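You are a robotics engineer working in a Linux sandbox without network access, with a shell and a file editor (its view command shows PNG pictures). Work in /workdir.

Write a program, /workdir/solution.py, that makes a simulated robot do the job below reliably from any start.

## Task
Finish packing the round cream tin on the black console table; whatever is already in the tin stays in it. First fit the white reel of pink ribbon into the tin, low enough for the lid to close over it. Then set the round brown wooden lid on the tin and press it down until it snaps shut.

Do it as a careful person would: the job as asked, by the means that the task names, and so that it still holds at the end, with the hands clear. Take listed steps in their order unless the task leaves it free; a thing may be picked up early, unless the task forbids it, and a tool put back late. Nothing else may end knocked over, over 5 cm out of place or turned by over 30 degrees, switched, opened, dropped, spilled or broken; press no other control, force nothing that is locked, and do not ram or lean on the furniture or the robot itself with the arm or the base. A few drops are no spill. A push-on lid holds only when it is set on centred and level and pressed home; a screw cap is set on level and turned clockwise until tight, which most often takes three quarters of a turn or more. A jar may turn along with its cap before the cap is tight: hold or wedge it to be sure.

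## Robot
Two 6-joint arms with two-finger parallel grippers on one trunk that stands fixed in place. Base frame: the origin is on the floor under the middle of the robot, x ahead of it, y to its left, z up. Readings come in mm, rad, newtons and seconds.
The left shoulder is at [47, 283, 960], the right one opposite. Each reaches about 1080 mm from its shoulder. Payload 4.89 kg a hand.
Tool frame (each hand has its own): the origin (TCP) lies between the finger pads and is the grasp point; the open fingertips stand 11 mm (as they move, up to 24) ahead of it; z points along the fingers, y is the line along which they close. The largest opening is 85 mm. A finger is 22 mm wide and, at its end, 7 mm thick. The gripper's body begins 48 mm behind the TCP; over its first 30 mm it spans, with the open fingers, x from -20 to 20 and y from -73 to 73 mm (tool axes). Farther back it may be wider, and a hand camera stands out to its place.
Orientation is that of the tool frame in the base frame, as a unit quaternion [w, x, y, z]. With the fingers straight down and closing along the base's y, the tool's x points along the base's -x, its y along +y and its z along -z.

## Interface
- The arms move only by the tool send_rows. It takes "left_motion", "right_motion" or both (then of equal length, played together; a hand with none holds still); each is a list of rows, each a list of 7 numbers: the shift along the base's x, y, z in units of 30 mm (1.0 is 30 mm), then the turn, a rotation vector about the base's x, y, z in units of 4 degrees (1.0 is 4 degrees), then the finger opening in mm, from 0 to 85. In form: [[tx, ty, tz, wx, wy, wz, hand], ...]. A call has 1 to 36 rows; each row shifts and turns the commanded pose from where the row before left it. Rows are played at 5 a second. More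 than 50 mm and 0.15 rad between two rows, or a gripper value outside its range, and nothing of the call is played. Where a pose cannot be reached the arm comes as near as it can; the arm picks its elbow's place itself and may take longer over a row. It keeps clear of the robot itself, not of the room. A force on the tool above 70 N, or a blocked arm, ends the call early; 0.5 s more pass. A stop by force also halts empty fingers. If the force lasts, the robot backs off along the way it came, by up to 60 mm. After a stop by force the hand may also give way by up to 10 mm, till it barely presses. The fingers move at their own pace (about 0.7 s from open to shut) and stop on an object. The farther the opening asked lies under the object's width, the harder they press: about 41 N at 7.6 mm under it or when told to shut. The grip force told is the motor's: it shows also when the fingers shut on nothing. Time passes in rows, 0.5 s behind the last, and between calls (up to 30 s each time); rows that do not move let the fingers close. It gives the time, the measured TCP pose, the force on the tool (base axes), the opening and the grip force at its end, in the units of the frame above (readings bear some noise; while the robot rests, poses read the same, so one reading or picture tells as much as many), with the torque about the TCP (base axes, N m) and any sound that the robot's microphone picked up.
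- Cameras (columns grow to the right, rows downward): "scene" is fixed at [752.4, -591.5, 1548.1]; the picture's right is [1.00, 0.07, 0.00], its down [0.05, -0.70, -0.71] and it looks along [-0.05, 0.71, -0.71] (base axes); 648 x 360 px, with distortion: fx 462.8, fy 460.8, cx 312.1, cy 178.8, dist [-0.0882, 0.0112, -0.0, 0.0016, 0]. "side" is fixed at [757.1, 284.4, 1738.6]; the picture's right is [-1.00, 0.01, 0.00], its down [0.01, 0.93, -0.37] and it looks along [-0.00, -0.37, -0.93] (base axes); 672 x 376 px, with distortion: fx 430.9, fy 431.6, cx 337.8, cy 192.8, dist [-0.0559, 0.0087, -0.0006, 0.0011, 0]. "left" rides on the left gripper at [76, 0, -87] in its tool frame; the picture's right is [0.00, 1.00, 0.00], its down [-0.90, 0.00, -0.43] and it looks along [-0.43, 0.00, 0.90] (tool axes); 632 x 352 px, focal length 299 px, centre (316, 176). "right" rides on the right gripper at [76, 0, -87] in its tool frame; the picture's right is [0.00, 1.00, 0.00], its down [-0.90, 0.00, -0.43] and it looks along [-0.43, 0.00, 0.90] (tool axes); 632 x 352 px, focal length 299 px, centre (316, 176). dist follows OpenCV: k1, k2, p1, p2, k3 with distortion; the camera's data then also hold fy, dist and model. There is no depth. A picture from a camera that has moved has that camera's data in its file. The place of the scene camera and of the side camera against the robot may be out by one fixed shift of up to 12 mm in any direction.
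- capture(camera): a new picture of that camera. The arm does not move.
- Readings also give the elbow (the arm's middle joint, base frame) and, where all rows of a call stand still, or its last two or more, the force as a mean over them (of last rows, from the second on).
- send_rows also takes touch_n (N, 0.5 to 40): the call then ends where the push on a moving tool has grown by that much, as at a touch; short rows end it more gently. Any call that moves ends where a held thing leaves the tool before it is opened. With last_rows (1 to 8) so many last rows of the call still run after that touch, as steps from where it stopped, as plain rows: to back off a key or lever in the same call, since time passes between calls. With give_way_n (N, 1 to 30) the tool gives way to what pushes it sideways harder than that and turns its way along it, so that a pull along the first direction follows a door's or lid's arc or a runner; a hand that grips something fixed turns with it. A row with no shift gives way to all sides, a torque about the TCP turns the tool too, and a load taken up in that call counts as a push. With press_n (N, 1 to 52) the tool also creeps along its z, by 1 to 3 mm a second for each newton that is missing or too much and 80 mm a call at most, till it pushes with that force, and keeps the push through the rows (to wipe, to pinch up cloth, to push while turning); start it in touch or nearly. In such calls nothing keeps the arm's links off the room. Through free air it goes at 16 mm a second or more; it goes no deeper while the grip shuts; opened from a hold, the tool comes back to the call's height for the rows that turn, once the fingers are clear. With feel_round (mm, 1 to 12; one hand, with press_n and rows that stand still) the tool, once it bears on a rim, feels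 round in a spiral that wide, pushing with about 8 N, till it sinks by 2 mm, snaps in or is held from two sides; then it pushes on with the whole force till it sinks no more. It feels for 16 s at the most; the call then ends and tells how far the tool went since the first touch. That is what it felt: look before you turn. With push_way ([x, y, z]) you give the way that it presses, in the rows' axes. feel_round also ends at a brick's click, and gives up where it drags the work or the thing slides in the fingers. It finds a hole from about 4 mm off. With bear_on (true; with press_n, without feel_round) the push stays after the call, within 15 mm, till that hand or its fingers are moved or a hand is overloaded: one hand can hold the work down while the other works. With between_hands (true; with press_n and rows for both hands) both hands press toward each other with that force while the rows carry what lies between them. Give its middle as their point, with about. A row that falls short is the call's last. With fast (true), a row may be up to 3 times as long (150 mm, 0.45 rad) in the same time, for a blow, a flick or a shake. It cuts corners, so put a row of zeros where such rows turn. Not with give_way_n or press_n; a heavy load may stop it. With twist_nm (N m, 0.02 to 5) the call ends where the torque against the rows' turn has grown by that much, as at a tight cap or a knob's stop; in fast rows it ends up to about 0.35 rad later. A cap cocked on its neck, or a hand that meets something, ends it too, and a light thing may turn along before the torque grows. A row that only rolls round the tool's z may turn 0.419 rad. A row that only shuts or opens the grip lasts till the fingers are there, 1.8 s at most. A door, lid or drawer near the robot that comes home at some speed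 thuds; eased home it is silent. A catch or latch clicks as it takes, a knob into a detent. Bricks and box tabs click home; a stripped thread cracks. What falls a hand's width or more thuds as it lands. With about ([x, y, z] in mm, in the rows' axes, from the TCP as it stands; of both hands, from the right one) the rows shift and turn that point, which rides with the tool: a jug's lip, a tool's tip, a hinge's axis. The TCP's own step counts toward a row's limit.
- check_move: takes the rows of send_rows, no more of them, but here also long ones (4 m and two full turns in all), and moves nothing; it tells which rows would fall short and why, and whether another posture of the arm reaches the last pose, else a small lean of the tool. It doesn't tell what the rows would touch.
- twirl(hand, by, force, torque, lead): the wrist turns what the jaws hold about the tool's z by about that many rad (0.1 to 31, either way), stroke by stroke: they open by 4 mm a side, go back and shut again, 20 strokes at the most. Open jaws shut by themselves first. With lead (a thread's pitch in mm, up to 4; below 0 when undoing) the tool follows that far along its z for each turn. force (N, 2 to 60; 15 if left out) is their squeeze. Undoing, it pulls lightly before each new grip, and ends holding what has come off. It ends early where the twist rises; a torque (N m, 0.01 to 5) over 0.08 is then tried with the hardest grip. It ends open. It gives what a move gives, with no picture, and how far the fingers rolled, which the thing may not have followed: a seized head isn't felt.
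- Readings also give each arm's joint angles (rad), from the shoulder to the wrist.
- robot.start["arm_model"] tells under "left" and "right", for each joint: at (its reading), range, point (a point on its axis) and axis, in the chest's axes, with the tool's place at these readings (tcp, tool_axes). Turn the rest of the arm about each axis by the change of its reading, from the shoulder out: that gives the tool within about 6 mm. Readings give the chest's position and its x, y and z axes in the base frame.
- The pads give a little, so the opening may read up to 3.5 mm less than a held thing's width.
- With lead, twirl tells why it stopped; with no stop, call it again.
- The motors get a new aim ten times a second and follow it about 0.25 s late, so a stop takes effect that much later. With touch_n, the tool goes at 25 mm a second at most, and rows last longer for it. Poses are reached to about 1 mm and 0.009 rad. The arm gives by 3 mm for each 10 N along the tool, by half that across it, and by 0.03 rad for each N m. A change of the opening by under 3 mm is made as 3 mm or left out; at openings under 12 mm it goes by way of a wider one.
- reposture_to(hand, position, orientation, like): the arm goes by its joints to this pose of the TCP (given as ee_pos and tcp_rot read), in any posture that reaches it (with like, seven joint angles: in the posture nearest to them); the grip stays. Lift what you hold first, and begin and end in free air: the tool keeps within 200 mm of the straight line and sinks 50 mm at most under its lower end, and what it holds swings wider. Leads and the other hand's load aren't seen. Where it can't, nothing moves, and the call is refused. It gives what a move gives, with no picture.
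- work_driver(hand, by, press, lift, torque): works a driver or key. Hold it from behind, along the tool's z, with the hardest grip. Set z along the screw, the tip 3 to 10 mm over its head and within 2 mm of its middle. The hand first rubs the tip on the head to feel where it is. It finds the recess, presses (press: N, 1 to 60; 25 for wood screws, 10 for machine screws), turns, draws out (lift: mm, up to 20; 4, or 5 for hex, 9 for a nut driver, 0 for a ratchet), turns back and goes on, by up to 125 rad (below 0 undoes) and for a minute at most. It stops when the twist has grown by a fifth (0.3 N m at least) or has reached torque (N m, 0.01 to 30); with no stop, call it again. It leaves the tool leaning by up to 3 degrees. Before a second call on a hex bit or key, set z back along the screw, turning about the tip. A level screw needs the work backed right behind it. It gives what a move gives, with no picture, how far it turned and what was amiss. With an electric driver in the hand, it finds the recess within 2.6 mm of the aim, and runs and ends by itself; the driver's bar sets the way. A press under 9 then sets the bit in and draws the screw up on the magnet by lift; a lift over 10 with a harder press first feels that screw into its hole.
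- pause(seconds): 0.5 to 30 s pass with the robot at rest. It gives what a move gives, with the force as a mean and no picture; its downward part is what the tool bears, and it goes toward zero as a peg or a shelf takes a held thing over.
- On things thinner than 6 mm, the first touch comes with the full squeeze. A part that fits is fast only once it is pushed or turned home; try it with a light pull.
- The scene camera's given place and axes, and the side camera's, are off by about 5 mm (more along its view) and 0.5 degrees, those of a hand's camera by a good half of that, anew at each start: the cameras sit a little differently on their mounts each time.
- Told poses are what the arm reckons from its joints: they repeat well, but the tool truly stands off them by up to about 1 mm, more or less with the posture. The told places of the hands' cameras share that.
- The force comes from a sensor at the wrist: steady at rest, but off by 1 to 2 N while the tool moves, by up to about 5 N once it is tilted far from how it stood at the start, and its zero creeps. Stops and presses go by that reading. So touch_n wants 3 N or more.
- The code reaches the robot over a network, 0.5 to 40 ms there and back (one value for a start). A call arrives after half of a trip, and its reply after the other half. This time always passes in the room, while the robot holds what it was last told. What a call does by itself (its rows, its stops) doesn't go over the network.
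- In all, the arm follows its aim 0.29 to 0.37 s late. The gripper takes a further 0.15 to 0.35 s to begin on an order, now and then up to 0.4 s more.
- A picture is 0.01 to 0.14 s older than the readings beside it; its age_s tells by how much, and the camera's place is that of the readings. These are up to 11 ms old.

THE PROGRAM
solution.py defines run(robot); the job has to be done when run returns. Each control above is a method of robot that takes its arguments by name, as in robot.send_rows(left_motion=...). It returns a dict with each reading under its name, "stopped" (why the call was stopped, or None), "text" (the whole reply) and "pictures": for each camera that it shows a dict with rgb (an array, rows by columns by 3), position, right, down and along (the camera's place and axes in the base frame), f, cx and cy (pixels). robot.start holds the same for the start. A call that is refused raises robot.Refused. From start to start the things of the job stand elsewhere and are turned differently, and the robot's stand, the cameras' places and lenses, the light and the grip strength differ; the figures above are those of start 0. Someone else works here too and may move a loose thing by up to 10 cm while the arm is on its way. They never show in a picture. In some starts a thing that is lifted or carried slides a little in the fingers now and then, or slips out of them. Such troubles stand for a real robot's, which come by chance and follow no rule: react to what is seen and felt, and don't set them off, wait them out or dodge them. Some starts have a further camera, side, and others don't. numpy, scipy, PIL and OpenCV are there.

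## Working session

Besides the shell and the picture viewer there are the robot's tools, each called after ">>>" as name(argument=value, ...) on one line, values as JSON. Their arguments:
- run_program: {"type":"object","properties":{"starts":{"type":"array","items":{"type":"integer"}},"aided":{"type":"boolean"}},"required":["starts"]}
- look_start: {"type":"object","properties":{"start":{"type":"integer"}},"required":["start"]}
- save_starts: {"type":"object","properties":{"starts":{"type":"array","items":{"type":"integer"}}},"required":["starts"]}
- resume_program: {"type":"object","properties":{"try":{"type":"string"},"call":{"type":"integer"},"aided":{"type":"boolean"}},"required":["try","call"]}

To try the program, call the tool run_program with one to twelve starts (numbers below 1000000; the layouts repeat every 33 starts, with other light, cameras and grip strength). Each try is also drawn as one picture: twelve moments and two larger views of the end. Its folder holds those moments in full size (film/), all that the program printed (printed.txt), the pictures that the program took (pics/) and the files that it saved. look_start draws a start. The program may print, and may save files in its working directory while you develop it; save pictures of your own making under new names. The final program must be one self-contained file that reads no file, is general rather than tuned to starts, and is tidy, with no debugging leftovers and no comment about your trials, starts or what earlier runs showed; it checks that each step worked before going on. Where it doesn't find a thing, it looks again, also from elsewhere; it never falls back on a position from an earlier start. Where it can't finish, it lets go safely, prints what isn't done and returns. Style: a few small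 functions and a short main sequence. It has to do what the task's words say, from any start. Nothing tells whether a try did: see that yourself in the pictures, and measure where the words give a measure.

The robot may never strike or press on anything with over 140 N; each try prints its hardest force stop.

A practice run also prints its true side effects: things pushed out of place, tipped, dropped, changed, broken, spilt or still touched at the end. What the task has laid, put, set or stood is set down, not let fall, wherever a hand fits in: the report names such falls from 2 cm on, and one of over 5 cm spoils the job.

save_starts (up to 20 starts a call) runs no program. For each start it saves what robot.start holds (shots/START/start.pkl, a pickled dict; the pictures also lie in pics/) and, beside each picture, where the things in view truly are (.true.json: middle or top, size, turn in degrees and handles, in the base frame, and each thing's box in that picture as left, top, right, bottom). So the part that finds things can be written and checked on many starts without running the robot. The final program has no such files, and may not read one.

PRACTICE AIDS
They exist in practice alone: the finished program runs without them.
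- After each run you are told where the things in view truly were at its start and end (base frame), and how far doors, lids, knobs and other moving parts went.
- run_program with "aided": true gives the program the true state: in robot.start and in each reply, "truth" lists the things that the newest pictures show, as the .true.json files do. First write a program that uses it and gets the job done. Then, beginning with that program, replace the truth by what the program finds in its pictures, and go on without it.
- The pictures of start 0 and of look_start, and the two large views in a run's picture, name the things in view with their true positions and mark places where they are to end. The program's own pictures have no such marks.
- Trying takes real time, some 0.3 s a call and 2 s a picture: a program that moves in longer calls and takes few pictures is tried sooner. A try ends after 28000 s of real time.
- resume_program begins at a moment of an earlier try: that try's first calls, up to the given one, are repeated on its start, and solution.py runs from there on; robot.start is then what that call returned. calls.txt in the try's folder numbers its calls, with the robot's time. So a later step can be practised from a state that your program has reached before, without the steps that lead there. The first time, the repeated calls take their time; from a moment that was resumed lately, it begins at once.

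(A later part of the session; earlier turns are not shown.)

View /workdir/tmp/m.png

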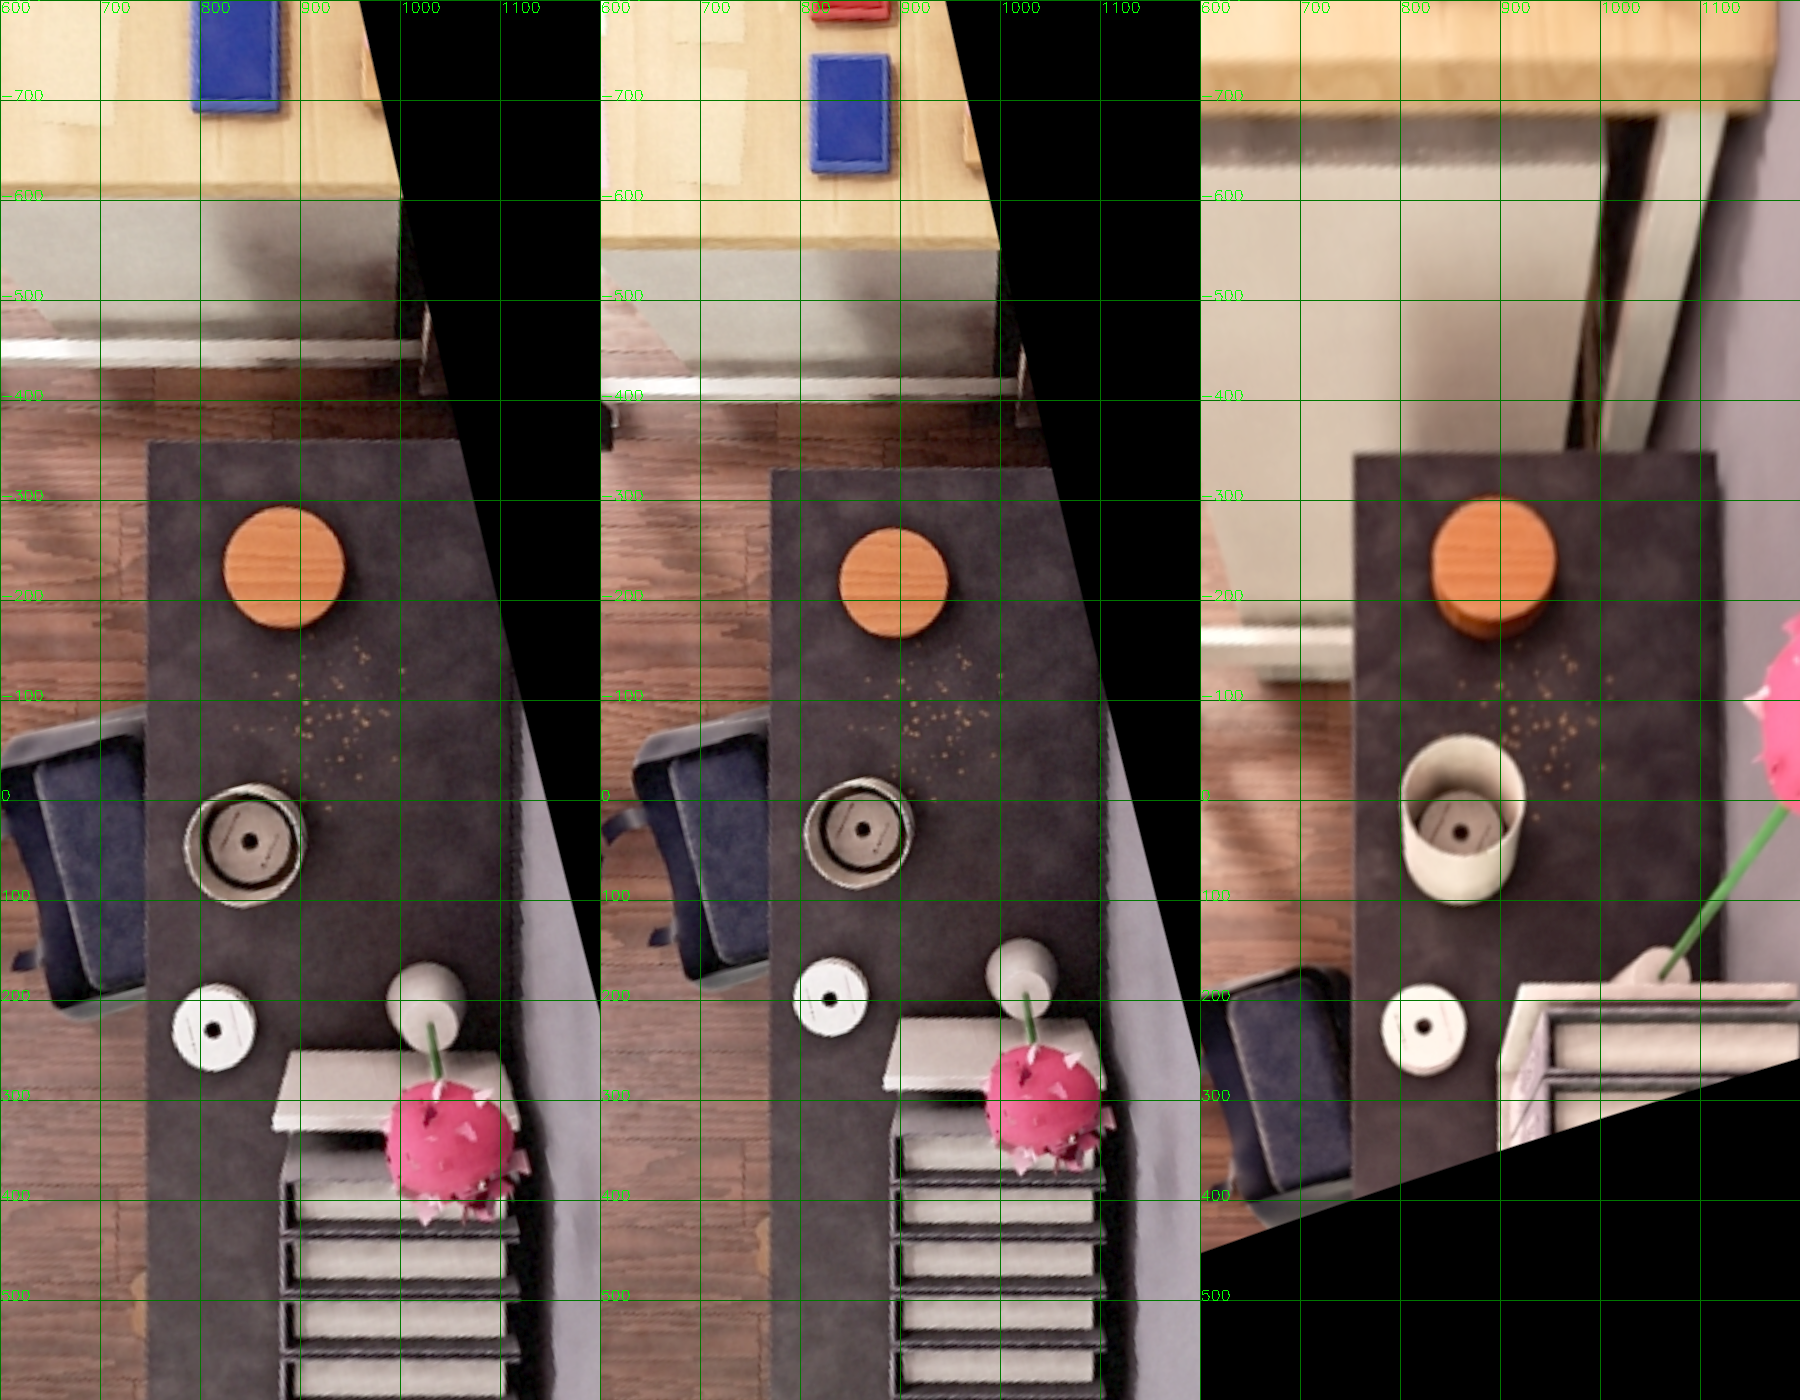

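```bash
cd /workdir && ls . dev tmp runs shots | head -150 && cat dev/base.py && cat dev/kin.py && cat tmp/crop.py
```

```text
.:
dev
pics
runs
shots
solution.py
start0
tmp

dev:
base.py
e1.py
e2.py
e3.py
e4.py
e5.py
kin.py

runs:
003_start3
004_start3
005_start3
006_start3
007_start3
008_start5

shots:
0
1
10
11
12
13
14
15
16
17
18
19
2
20
21
22
23
24
25
26
27
28
29
3
30
31
32
33
34
35
36
37
38
39
4
5
6
7
8
9

tmp:
crop.png
crop.py
fing.py
hand.py
lay.py
layouts.json
m.png
mont.py
ov.py
ov0.png
ov1.png
ov2.png
ov3.png
import numpy as np, cv2, pickle
from scipy.spatial.transform import Rotation as Rot
def quat(q): return Rot.from_quat([q[1],q[2],q[3],q[0]])
DOWN=Rot.from_quat([0,1,0,0])
def ori(tilt=0,az=0,roll=0):
    """tool leaning by tilt toward heading az, rolled about its own axis"""
    return Rot.from_euler('z',az,degrees=True)*Rot.from_euler('y',-tilt,degrees=True)*DOWN*Rot.from_euler('z',roll,degrees=True)
class Bot:
    def __init__(s,robot):
        s.r=robot; s.last=robot.start; s.grip={h:min(85.,robot.start[h+'_grip_width']) for h in('left','right')}; s.n=0
    def pos(s,h): return np.array(s.last[h+'_ee_pos'],float)
    def rot(s,h): return quat(s.last[h+'_tcp_rot'])
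    def show(s,tag,hands=('left','right')):
        L=s.last
        print(f"[{tag}] t={L['time_s']} stopped={L['stopped']}")
        for h in hands: print('    ',h,L[h+'_ee_pos'],np.round(s.rot(h).apply([0,0,1]),3),'F',L[h+'_force'],'T',L[h+'_ft_torque'],'w',L[h+'_grip_width'],L[h+'_grasp_force'])
        known=('time_s','left_','right_','chest')
        for l in L['text'].split('\n'):
            if l.strip() and not l.startswith(known): print('     |',l)
    def move(s,tag,step=35.,hold=0,**kw):
        goals={h:kw.pop(h) for h in('left','right') if h in kw}
        d={};n=1
        for h,(p,R,g) in goals.items():
            dp=np.zeros(3) if p is None else np.array(p,float)-s.pos(h)
            dr=np.zeros(3) if R is None else (R*s.rot(h).inv()).as_rotvec()
            if g is not None: s.grip[h]=g
            d[h]=dp,dr; n=max(n,int(np.ceil(np.linalg.norm(dp)/step)),int(np.ceil(np.linalg.norm(dr)/0.12)))
        n=min(n,36-hold)
        rows={h+'_motion':[[*map(float,dp/30/n),*map(float,np.degrees(dr)/4/n),float(s.grip[h])]]*n+[[0]*6+[float(s.grip[h])]]*hold for h,(dp,dr) in d.items()}
        s.last=s.r.send_rows(**rows,**kw); s.show(tag,list(goals)); return s.last
    def shift(s,tag,n=1,hold=0,**kw):
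        goals={h:kw.pop(h) for h in('left','right') if h in kw}
        rows={h+'_motion':[[*map(float,np.array(dp)/30/n),0,0,0,float(s.grip[h])]]*n+[[0]*6+[float(s.grip[h])]]*hold for h,dp in goals.items()}
        s.last=s.r.send_rows(**rows,**kw); s.show(tag,list(goals)); return s.last
    def snap(s,cam):
        r=s.r.capture(camera=cam); s.n+=1
        pickle.dump({k:v for k,v in r.items()},open(f'cap{s.n:02d}_{cam}.pkl','wb'))
        for t in truth(r):
            if 'tin' in t['name'] or 'reel' in t['name']: print('     truth',cam,{k:v for k,v in t.items() if k not in('box',)})
        return r
def truth(r):
    t=r.get('truth') or []
    if isinstance(t,dict): t=t.get('things',[])
    return t
def get(r,name,low=None):
    ts=[t for t in truth(r) if t['name']==name]
    if name=='ribbon reel' and len(ts)>0:
        ts=[t for t in ts if abs(t['centre'][2]-762)>1.5] or ts
    return np.array(ts[0]['centre']) if ts else None
def tshow(r):
    print('        T:',[(t['name'][-4:],t['centre'],t.get('tilt'),t.get('yaw')) for t in truth(r) if 'tin' in t['name'] or 'reel' in t['name']])
_show=Bot.show
def show(s,tag,hands=('left','right')):
    L=s.last
    print(f"[{tag}] t={L['time_s']}")
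    for h in hands: print('    ',h,L[h+'_ee_pos'],np.round(s.rot(h).apply([0,0,1]),3),'F',L[h+'_force'],'T',L[h+'_ft_torque'],'w',L[h+'_grip_width'],L[h+'_grasp_force'])
    known=('time_s','left_','right_','chest','left joints allow','right joints allow')
    for l in L['text'].split('\n'):
        if l.strip() and not l.startswith(known): print('     |',l)
    tshow(L)
Bot.show=show
def snap(s,cam):
    r=s.r.capture(camera=cam); s.n+=1; tshow(r); return r
Bot.snap=snap
import numpy as np
from scipy.spatial.transform import Rotation as Rot
BASE={'left':np.array([60,420,960.]),'right':np.array([60,-420,960.])}
def slack(hand,p,z):
    """mm of stretch left in the arm for TCP p and tool axis z"""
    W=np.array(p,float)-242*np.array(z)-BASE[hand]
    r=np.hypot(W[0],W[1]); s=1 if hand=='left' else -1
    az=np.arctan2(W[1],W[0])+s*np.arcsin(134/r)
    u=np.array([np.cos(az),np.sin(az),0]); n=np.array([-u[1],u[0],0])
    a=np.cross(z,n); a/=np.linalg.norm(a)
    if a@np.array([1,0,1])<0 and False: a=-a
    V=W-100*a
    return 817-np.hypot(V@u,V[2])
def tz(tilt,az):
    t,a=np.radians([tilt,az]); return np.array([np.sin(t)*np.cos(a),np.sin(t)*np.sin(a),-np.cos(t)])
if __name__=='__main__':
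    print(slack('left',[505.5,241.8,1076.4],tz(0,0)), 817-np.sqrt(425**2+392**2+2*425*392*np.cos(1.8)))
    for hand,p in [('left',(930,-162,757)),('left',(880,-162,757)),('left',(1079,235,850)),('right',(1079,119,850)),('right',(1064,68,850)),('left',(1070,-55,850)),('left',(932,277,770)),('left',(860,-37,770)),('left',(860,-37,860))]:
        print(hand,p)
        for t in (0,15,30,45,60,75):
            print('  ',t,[ (a,int(slack(hand,p,tz(t,a)))) for a in (-90,-60,-45,-30,0,30,45,60,90)])
import pickle,json,numpy as np,cv2
def proj(c,P):
    P=np.atleast_2d(P)-c['position']
    x=P@c['right'];y=P@c['down'];z=P@c['along']
    x/=z;y/=z
    if 'dist' in c:
        k1,k2,p1,p2,k3=c['dist'];r=x*x+y*y;g=1+k1*r+k2*r*r+k3*r**3
        x,y=x*g+2*p1*x*y+p2*(r+2*x*x),y*g+p1*(r+2*y*y)+2*p2*x*y
    return np.c_[c['f']*x+c['cx'],c.get('fy',c['f'])*y+c['cy']]
if __name__=='__main__':
  rows=[]
  for s,cam in [(6,'scene'),(6,'side'),(7,'scene'),(3,'right'),(30,'right'),(6,'right')]:
    d=pickle.load(open(f'shots/{s}/start.pkl','rb'));c=d['pictures'][cam]
    T={}
    for cc in d['pictures']:
        for t in json.load(open(f'shots/{s}/pics/000_{cc}.true.json'))['things']: T[t['name']]=t
    r=[]
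    for n in ['ribbon reel','round tin','round tin lid']:
        u,v=proj(c,np.array(T[n]['centre']))[0]
        r.append(cv2.resize(cv2.getRectSubPix(c['rgb'],(100,100),(float(u),float(v))),(300,300),interpolation=cv2.INTER_CUBIC))
    rows.append(np.vstack(r))
  cv2.imwrite('tmp/crop.png',np.hstack(rows)[...,::-1])
```

```bash
cd /workdir && for f in dev/e3.py dev/e4.py dev/e5.py; do echo "=== $f"; cat $f; done; python3 -c "
import json
L=json.load(open('tmp/layouts.json'))
print(type(L))
for k in (L if isinstance(L,list) else L.items()): print(k)
"
```

```text
=== dev/e3.py
def run(robot):
    b=Bot(robot); b.grip={'left':85,'right':85}
    b.show('start')
    mid=lambda: (b.pos('left')+b.pos('right'))/2
    def both(tag,d,n,hold=0,**kw):
        b.shift(tag,n=n,hold=hold,left=d,right=d,between_hands=True,press_n=20,about=list(map(float,mid()-b.pos('right'))),**kw)
    both('squeeze',[0,0,0],5)
    both('lift',[0,0,105],10,hold=2)
    d=get(b.last,'round tin lid'); d=np.array([847,47,d[2]])-d
    for k in range(6):
        both('carry',d/6,5)
        if get(b.last,'round tin lid')[2]<800: return
    d=get(b.last,'round tin lid'); d=np.array([847,47,851])-d
    both('adj',d,4,hold=2)
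    b.snap('left');b.snap('right')
    for k in range(8):
        both('down',[0,0,-3],2,hold=2)
    b.snap('left');b.snap('right');b.snap('scene')
=== dev/e4.py
def run(robot):
    b=Bot(robot); b.grip={'left':85,'right':85}
    b.show('start')
    def both(tag,d,n,hold=0,**kw):
        b.shift(tag,n=n,hold=hold,left=d,right=d,**kw)
    both('plain',[0,-60,10],6,hold=0)
    both('plain',[0,60,-10],3,hold=2)
    for off in ([1.5,0],[3,0],[0,3],[0,4.5],[-6,0]):
        l=get(b.last,'round tin lid');t=get(b.last,'round tin')
        both(f'off {off}',[*(t[:2]+off-l[:2]),851-l[2]],3,hold=2)
        both('down',[0,0,-14],7,touch_n=4)
        l=get(b.last,'round tin lid')
        both('up',[0,0,851-l[2]],3)
    l=get(b.last,'round tin lid');t=get(b.last,'round tin')
    both(f'centre',[*(t[:2]-l[:2]),851-l[2]],3,hold=2)
    both('down',[0,0,-32],16,touch_n=4)
    both('still',[0,0,0],3)
    b.shift('release',n=5,left=[-5,15,0],right=[-5,-15,0])
    b.shift('up',n=4,left=[-20,30,60],right=[-20,-50,60])
    b.shift('away',n=5,right=[-100,-100,30])
    t=get(b.last,'round tin')
    b.move('over',left=([*t[:2],880],ori(),40))
    b.snap('left')
    b.move('touch',left=([*t[:2],850],None,None),step=3,touch_n=3)
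    for f in (5,10,15,20,25,30,40,50):
        b.shift(f'press {f}',left=[0,0,0],n=6,press_n=f)
    b.shift('up',left=[0,0,50],n=4)
    b.snap('left');b.snap('scene')
=== dev/e5.py
def run(robot):
    b=Bot(robot)
    b.move('survey',left=([640,220,1080],ori(15,0),85),right=([640,-160,1080],ori(15,0),85))
    b.snap('left');b.snap('right')
    tin=get(b.last,'round tin')[:2]
    if tin is None: return
    h='left'; t=48; az=-25; side=-1
    R=ori(t,az); n=np.array([-np.sin(np.radians(az)),np.cos(np.radians(az)),0]); z=R.apply([0,0,1])
    def grasp(tin): return np.array([*tin,835-14])+side*52*n-z*18
    b.move('pre',left=(grasp(tin)-z*70+[0,0,10],R,36),right=([600,-300,1000],ori(),85))
    tin=get(b.snap('left'),'round tin')[:2]
    b.move('pre2',left=(grasp(tin)+[0,0,35],R,36),step=15)
    tin=get(b.snap('left'),'round tin')[:2]
    b.snap('scene')
    b.move('down',left=(grasp(tin),R,36),step=5,touch_n=4)
    b.move('grip',left=(None,None,0))
    b.snap('left')
    b.shift('lift',left=[0,0,15],n=3,hold=2)
    d=np.array([880,100])-tin
    b.shift('carry',left=[*d,0],n=15,hold=2)
    b.shift('down',left=[0,0,-18],n=6,touch_n=4)
    b.move('open',left=(None,None,36))
    b.shift('up',left=[0,0,50],n=5)
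    b.snap('left');b.snap('scene')
    tin=get(b.last,'round tin')[:2]
    b.move('over',left=([*tin,880],ori(),60))
    for zz in (846,843,840,836,830,822):
        b.move(f'at{zz}',left=([*tin,zz],ori(),60),step=10)
        b.move('open',left=(None,None,85))
        b.move('shut',left=(None,None,60))
    b.move('over',left=([*tin,900],ori(),60))
    b.snap('left')
<class 'dict'>
('0', {'reel': [879.0, 186.0], 'tin': [969.0, -11.0], 'lid': [980, -170], 'd': [100, 50]})
('1', {'reel': [806.0, 51.0], 'tin': [961.0, 9.0], 'lid': [880, -170], 'd': [0, 50]})
('2', {'reel': [866.0, 115.0], 'tin': [1054.0, 69.0], 'lid': [880, -220], 'd': [0, 0]})
('3', {'reel': [811.0, 231.0], 'tin': [847.0, 47.0], 'lid': [880, -220], 'd': [0, 0]})
('4', {'reel': [795.0, 405.0], 'tin': [1018.0, 166.0], 'lid': [880, -120], 'd': [0, 100]})
('5', {'reel': [932.0, 277.0], 'tin': [1064.0, 126.0], 'lid': [980, -120], 'd': [100, 100]})
('6', {'reel': [835.0, 328.0], 'tin': [956.0, -13.0], 'lid': [930, -170], 'd': [50, 50]})
('7', {'reel': [833.0, 88.0], 'tin': [1015.0, -30.0], 'lid': [930, -220], 'd': [50, 0]})
('8', {'reel': [873.0, 257.0], 'tin': [970.0, 53.0], 'lid': [930, -220], 'd': [50, 0]})
('9', {'reel': [802.0, 345.0], 'tin': [965.0, 85.0], 'lid': [880, -170], 'd': [0, 50]})
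('10', {'reel': [860.0, -37.0], 'tin': [1013.0, -75.0], 'lid': [930, -220], 'd': [50, 0]})
('11', {'reel': [782.0, 359.0], 'tin': [978.0, 71.0], 'lid': [880, -170], 'd': [0, 50]})
('12', {'reel': [908.0, 180.0], 'tin': [965.0, 50.0], 'lid': [930, -120], 'd': [50, 100]})
('13', {'reel': [874.0, 230.0], 'tin': [923.0, 53.0], 'lid': [930, -170], 'd': [50, 50]})
('14', {'reel': [910.0, 290.0], 'tin': [971.0, 95.0], 'lid': [980, -120], 'd': [100, 100]})
('15', {'reel': [825.0, 140.0], 'tin': [1013.0, 38.0], 'lid': [930, -220], 'd': [50, 0]})
('16', {'reel': [832.0, 12.0], 'tin': [1070.0, -113.0], 'lid': [930, -170], 'd': [50, 50]})
('17', {'reel': [827.0, 384.0], 'tin': [856.0, 68.0], 'lid': [880, -120], 'd': [0, 100]})
('18', {'reel': [788.0, 312.0], 'tin': [860.0, 65.0], 'lid': [880, -170], 'd': [0, 50]})
('19', {'reel': [859.0, 139.0], 'tin': [1007.0, 30.0], 'lid': [930, -220], 'd': [50, 0]})
('20', {'reel': [873.0, 367.0], 'tin': [951.0, 109.0], 'lid': [930, -170], 'd': [50, 50]})
('21', {'reel': [838.0, 242.0], 'tin': [1014.0, -2.0], 'lid': [930, -170], 'd': [50, 50]})
('22', {'reel': [875.0, 266.0], 'tin': [948.0, 50.0], 'lid': [930, -170], 'd': [50, 50]})
('23', {'reel': [841.0, 333.0], 'tin': [982.0, 79.0], 'lid': [930, -120], 'd': [50, 100]})
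('24', {'reel': [858.0, 103.0], 'tin': [991.0, -64.0], 'lid': [930, -220], 'd': [50, 0]})
('25', {'reel': [806.0, 220.0], 'tin': [1020.0, -76.0], 'lid': [880, -220], 'd': [0, 0]})
('26', {'reel': [856.0, 232.0], 'tin': [880.0, -17.0], 'lid': [930, -170], 'd': [50, 50]})
('27', {'reel': [839.0, 208.0], 'tin': [936.0, 40.0], 'lid': [930, -220], 'd': [50, 0]})
('28', {'reel': [827.0, 240.0], 'tin': [1079.0, 177.0], 'lid': [930, -120], 'd': [50, 100]})
('29', {'reel': [808.0, 263.0], 'tin': [960.0, 104.0], 'lid': [880, -120], 'd': [0, 100]})
('30', {'reel': [809.0, 165.0], 'tin': [977.0, -57.0], 'lid': [880, -220], 'd': [0, 0]})
('31', {'reel': [790.0, 68.0], 'tin': [928.0, -83.0], 'lid': [880, -220], 'd': [0, 0]})
('32', {'reel': [814.0, 188.0], 'tin': [1020.0, 73.0], 'lid': [880, -120], 'd': [0, 100]})
('33', {'reel': [879.0, 186.0], 'tin': [969.0, -11.0], 'lid': [980, -170], 'd': [100, 50]})
('34', {'reel': [806.0, 51.0], 'tin': [961.0, 9.0], 'lid': [880, -170], 'd': [0, 50]})
('35', {'reel': [866.0, 115.0], 'tin': [1054.0, 69.0], 'lid': [880, -220], 'd': [0, 0]})
('36', {'reel': [811.0, 231.0], 'tin': [847.0, 47.0], 'lid': [880, -220], 'd': [0, 0]})
('37', {'reel': [795.0, 405.0], 'tin': [1018.0, 166.0], 'lid': [880, -120], 'd': [0, 100]})
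('38', {'reel': [932.0, 277.0], 'tin': [1064.0, 126.0], 'lid': [980, -120], 'd': [100, 100]})
('39', {'reel': [835.0, 328.0], 'tin': [956.0, -13.0], 'lid': [930, -170], 'd': [50, 50]})
```

View /workdir/start0/pics/000_scene.png

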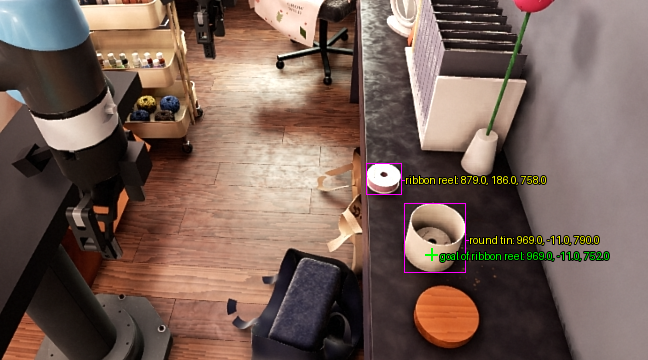

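```bash
cd /workdir && ls runs/*/ | head -80; ls runs/*/pics; cat shots/0/pics/000_scene.true.json | head -c 5000; cat tmp/fing.py; cat tmp/hand.py | head -40
```

```text
runs/003_start3/:
calls.txt
cap01_left.pkl
cap02_right.pkl
cap03_scene.pkl
cap04_side.pkl
cap05_left.pkl
cap06_left.pkl
cap07_left.pkl
cap08_left.pkl
cap09_left.pkl
cap10_scene.pkl
cap11_side.pkl
cap12_left.pkl
cap13_scene.pkl
cap14_side.pkl
cap15_left.pkl
cap16_side.pkl
cap17_left.pkl
cap18_scene.pkl
cap19_side.pkl
film
film.png
pics
printed.txt
solution.py

runs/004_start3/:
calls.txt
film
film.png
pics
printed.txt
solution.py

runs/005_start3/:
calls.txt
film
film.png
pics
printed.txt
solution.py

runs/006_start3/:
calls.txt
film
film.png
pics
printed.txt
solution.py

runs/007_start3/:
calls.txt
film
film.png
pics
printed.txt
solution.py

runs/008_start5/:
calls.txt
film
film.png
pics
printed.txt
solution.py
runs/003_start3/pics:
000_left.json
000_left.png
000_right.json
000_right.png
000_scene.json
000_scene.png
000_side.json
000_side.png
002_left.json
002_left.png
003_right.json
003_right.png
004_scene.json
004_scene.png
005_side.json
005_side.png
007_left.json
007_left.png
009_left.json
009_left.png
011_left.json
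011_left.png
014_left.json
014_left.png
016_left.json
016_left.png
017_scene.json
017_scene.png
018_side.json
018_side.png
022_left.json
022_left.png
023_scene.json
023_scene.png
024_side.json
024_side.png
027_left.json
027_left.png
028_side.json
028_side.png
030_left.json
030_left.png
031_scene.json
031_scene.png
032_side.json
032_side.png

runs/004_start3/pics:
000_left.json
000_left.png
000_right.json
000_right.png
000_scene.json
000_scene.png
000_side.json
000_side.png
002_left.json
002_left.png
022_left.json
022_left.png
024_left.json
024_left.png
027_left.json
027_left.png
033_left.json
033_left.png
040_left.json
040_left.png
042_right.json
042_right.png
045_left.json
045_left.png
046_right.json
046_right.png
047_side.json
047_side.png
050_left.json
050_left.png
051_right.json
051_right.png
052_scene.json
052_scene.png
058_left.json
058_left.png

runs/005_start3/pics:
059_left.json
059_left.png
064_left.json
064_left.png
067_left.json
067_left.png
068_right.json
068_right.png
069_scene.json
069_scene.png

runs/006_start3/pics:
060_left.json
060_left.png
072_left.json
072_left.png
073_right.json
073_right.png
084_left.json
084_left.png
085_right.json
085_right.png
086_scene.json
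086_scene.png

runs/007_start3/pics:
074_right.json
074_right.png
106_left.json
106_left.png
120_left.json
120_left.png
121_scene.json
121_scene.png

runs/008_start5/pics:
000_left.json
000_left.png
000_right.json
000_right.png
000_scene.json
000_scene.png
000_side.json
000_side.png
002_left.json
002_left.png
003_right.json
003_right.png
005_left.json
005_left.png
008_left.json
008_left.png
009_scene.json
009_scene.png
012_left.json
012_left.png
020_left.json
020_left.png
021_scene.json
021_scene.png
047_left.json
047_left.png
{"time_s": 0.0, "things": [{"name": "ribbon reel", "centre": [879.0, 186.0, 758.0], "size": [77.0, 77.0, 26.0], "yaw": 81.0, "tilt": 0, "foot_top_z": [745.0, 771.0], "box": [366, 163, 401, 194]}, {"name": "round tin", "centre": [969.0, -11.0, 790.0], "size": [108.0, 108.0, 90.0], "yaw": 48.0, "tilt": 0, "foot_top_z": [745.0, 835.0], "box": [404, 203, 465, 272]}, {"name": "embossing folder", "centre": [468.0, -665.0, 940.0], "handles": [[425.0, -556.0, 958.0]], "moves": "turns", "axis": [0.0, 1.0, 0.0], "pivot": [531.0, -670.0, 939.0], "now": -0.0, "shut_open": [0.0, 105.0]}, {"name": "card blank", "centre": [655.0, -610.0, 880.0], "size": [130.0, 95.0, 1.0], "yaw": -93.0, "tilt": 0, "foot_top_z": [880.0, 881.0]}]}import pickle,json,numpy as np,cv2,sys
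sys.path.insert(0,'tmp')
from crop import proj
from scipy.spatial.transform import Rotation as Rot
out=[]
for s in range(0,16):
  for h in ['left','right'][s%2:s%2+1]:
    d=pickle.load(open(f'shots/{s}/start.pkl','rb'));c=d['pictures'][h]
    p=np.array(d[h+'_ee_pos']);q=d[h+'_tcp_rot'];R=Rot.from_quat([*q[1:],q[0]])
    im=cv2.resize(c['rgb'][200:352,100:532],None,fx=1.1*1,fy=1.1,interpolation=cv2.INTER_CUBIC)
    for sg in(-1,1):
      for P in [[11,42.6,11],[11,49,11],[11,42.6,-26.5],[11,49,-26.5],[-11,42.6,11],[-11,42.6,-26.5]]:
        u=(proj(c,p+R.apply(np.array(P)*[1,sg,1]))[0]-[100,200])*1.1
        cv2.circle(im,tuple(int(x) for x in u),1,(0,255,0),-1)
    out.append(im)
top=np.vstack([np.hstack(out[i:i+4]) for i in range(0,16,4)])
d=pickle.load(open(f'shots/0/start.pkl','rb'));c=d['pictures']['left']
z=cv2.resize(c['rgb'][200:352,100:532],(top.shape[1],int(152*top.shape[1]/432)),interpolation=cv2.INTER_CUBIC)
cv2.imwrite('tmp/m.png',np.vstack([top,(255*(z/255.)**0.7).astype(np.uint8)])[...,::-1])
import pickle,json,numpy as np,cv2,sys
sys.path.insert(0,'tmp')
from crop import proj
out=[]
for s,h in [(4,'left'),(8,'left'),(10,'left'),(31,'left'),(24,'right'),(6,'right'),(27,'left'),(25,'left')]:
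    d=pickle.load(open(f'shots/{s}/start.pkl','rb'));c=d['pictures']['scene']
    p=np.array(d[h+'_ee_pos'])
    u,v=proj(c,p+[0,0,90])[0]
    im=cv2.resize(cv2.getRectSubPix(c['rgb'],(160,200),(float(u),float(v))),(480,600),interpolation=cv2.INTER_CUBIC)
    im=(255*(im/255.)**0.5).astype(np.uint8)
    for P in [[0,0,0],[-76,0,87],[40,0,87],[60,0,87],[80,0,87],[40,0,137],[60,0,137],[80,0,137]]:
        q=(proj(c,p+P)[0]-[u,v])*3+[240,300]
        cv2.circle(im,tuple(int(x) for x in q),3,(0,255,0),-1)
    out.append(im)
cv2.imwrite('tmp/m.png',np.vstack([np.hstack(out[:4]),np.hstack(out[4:])])[...,::-1])
```

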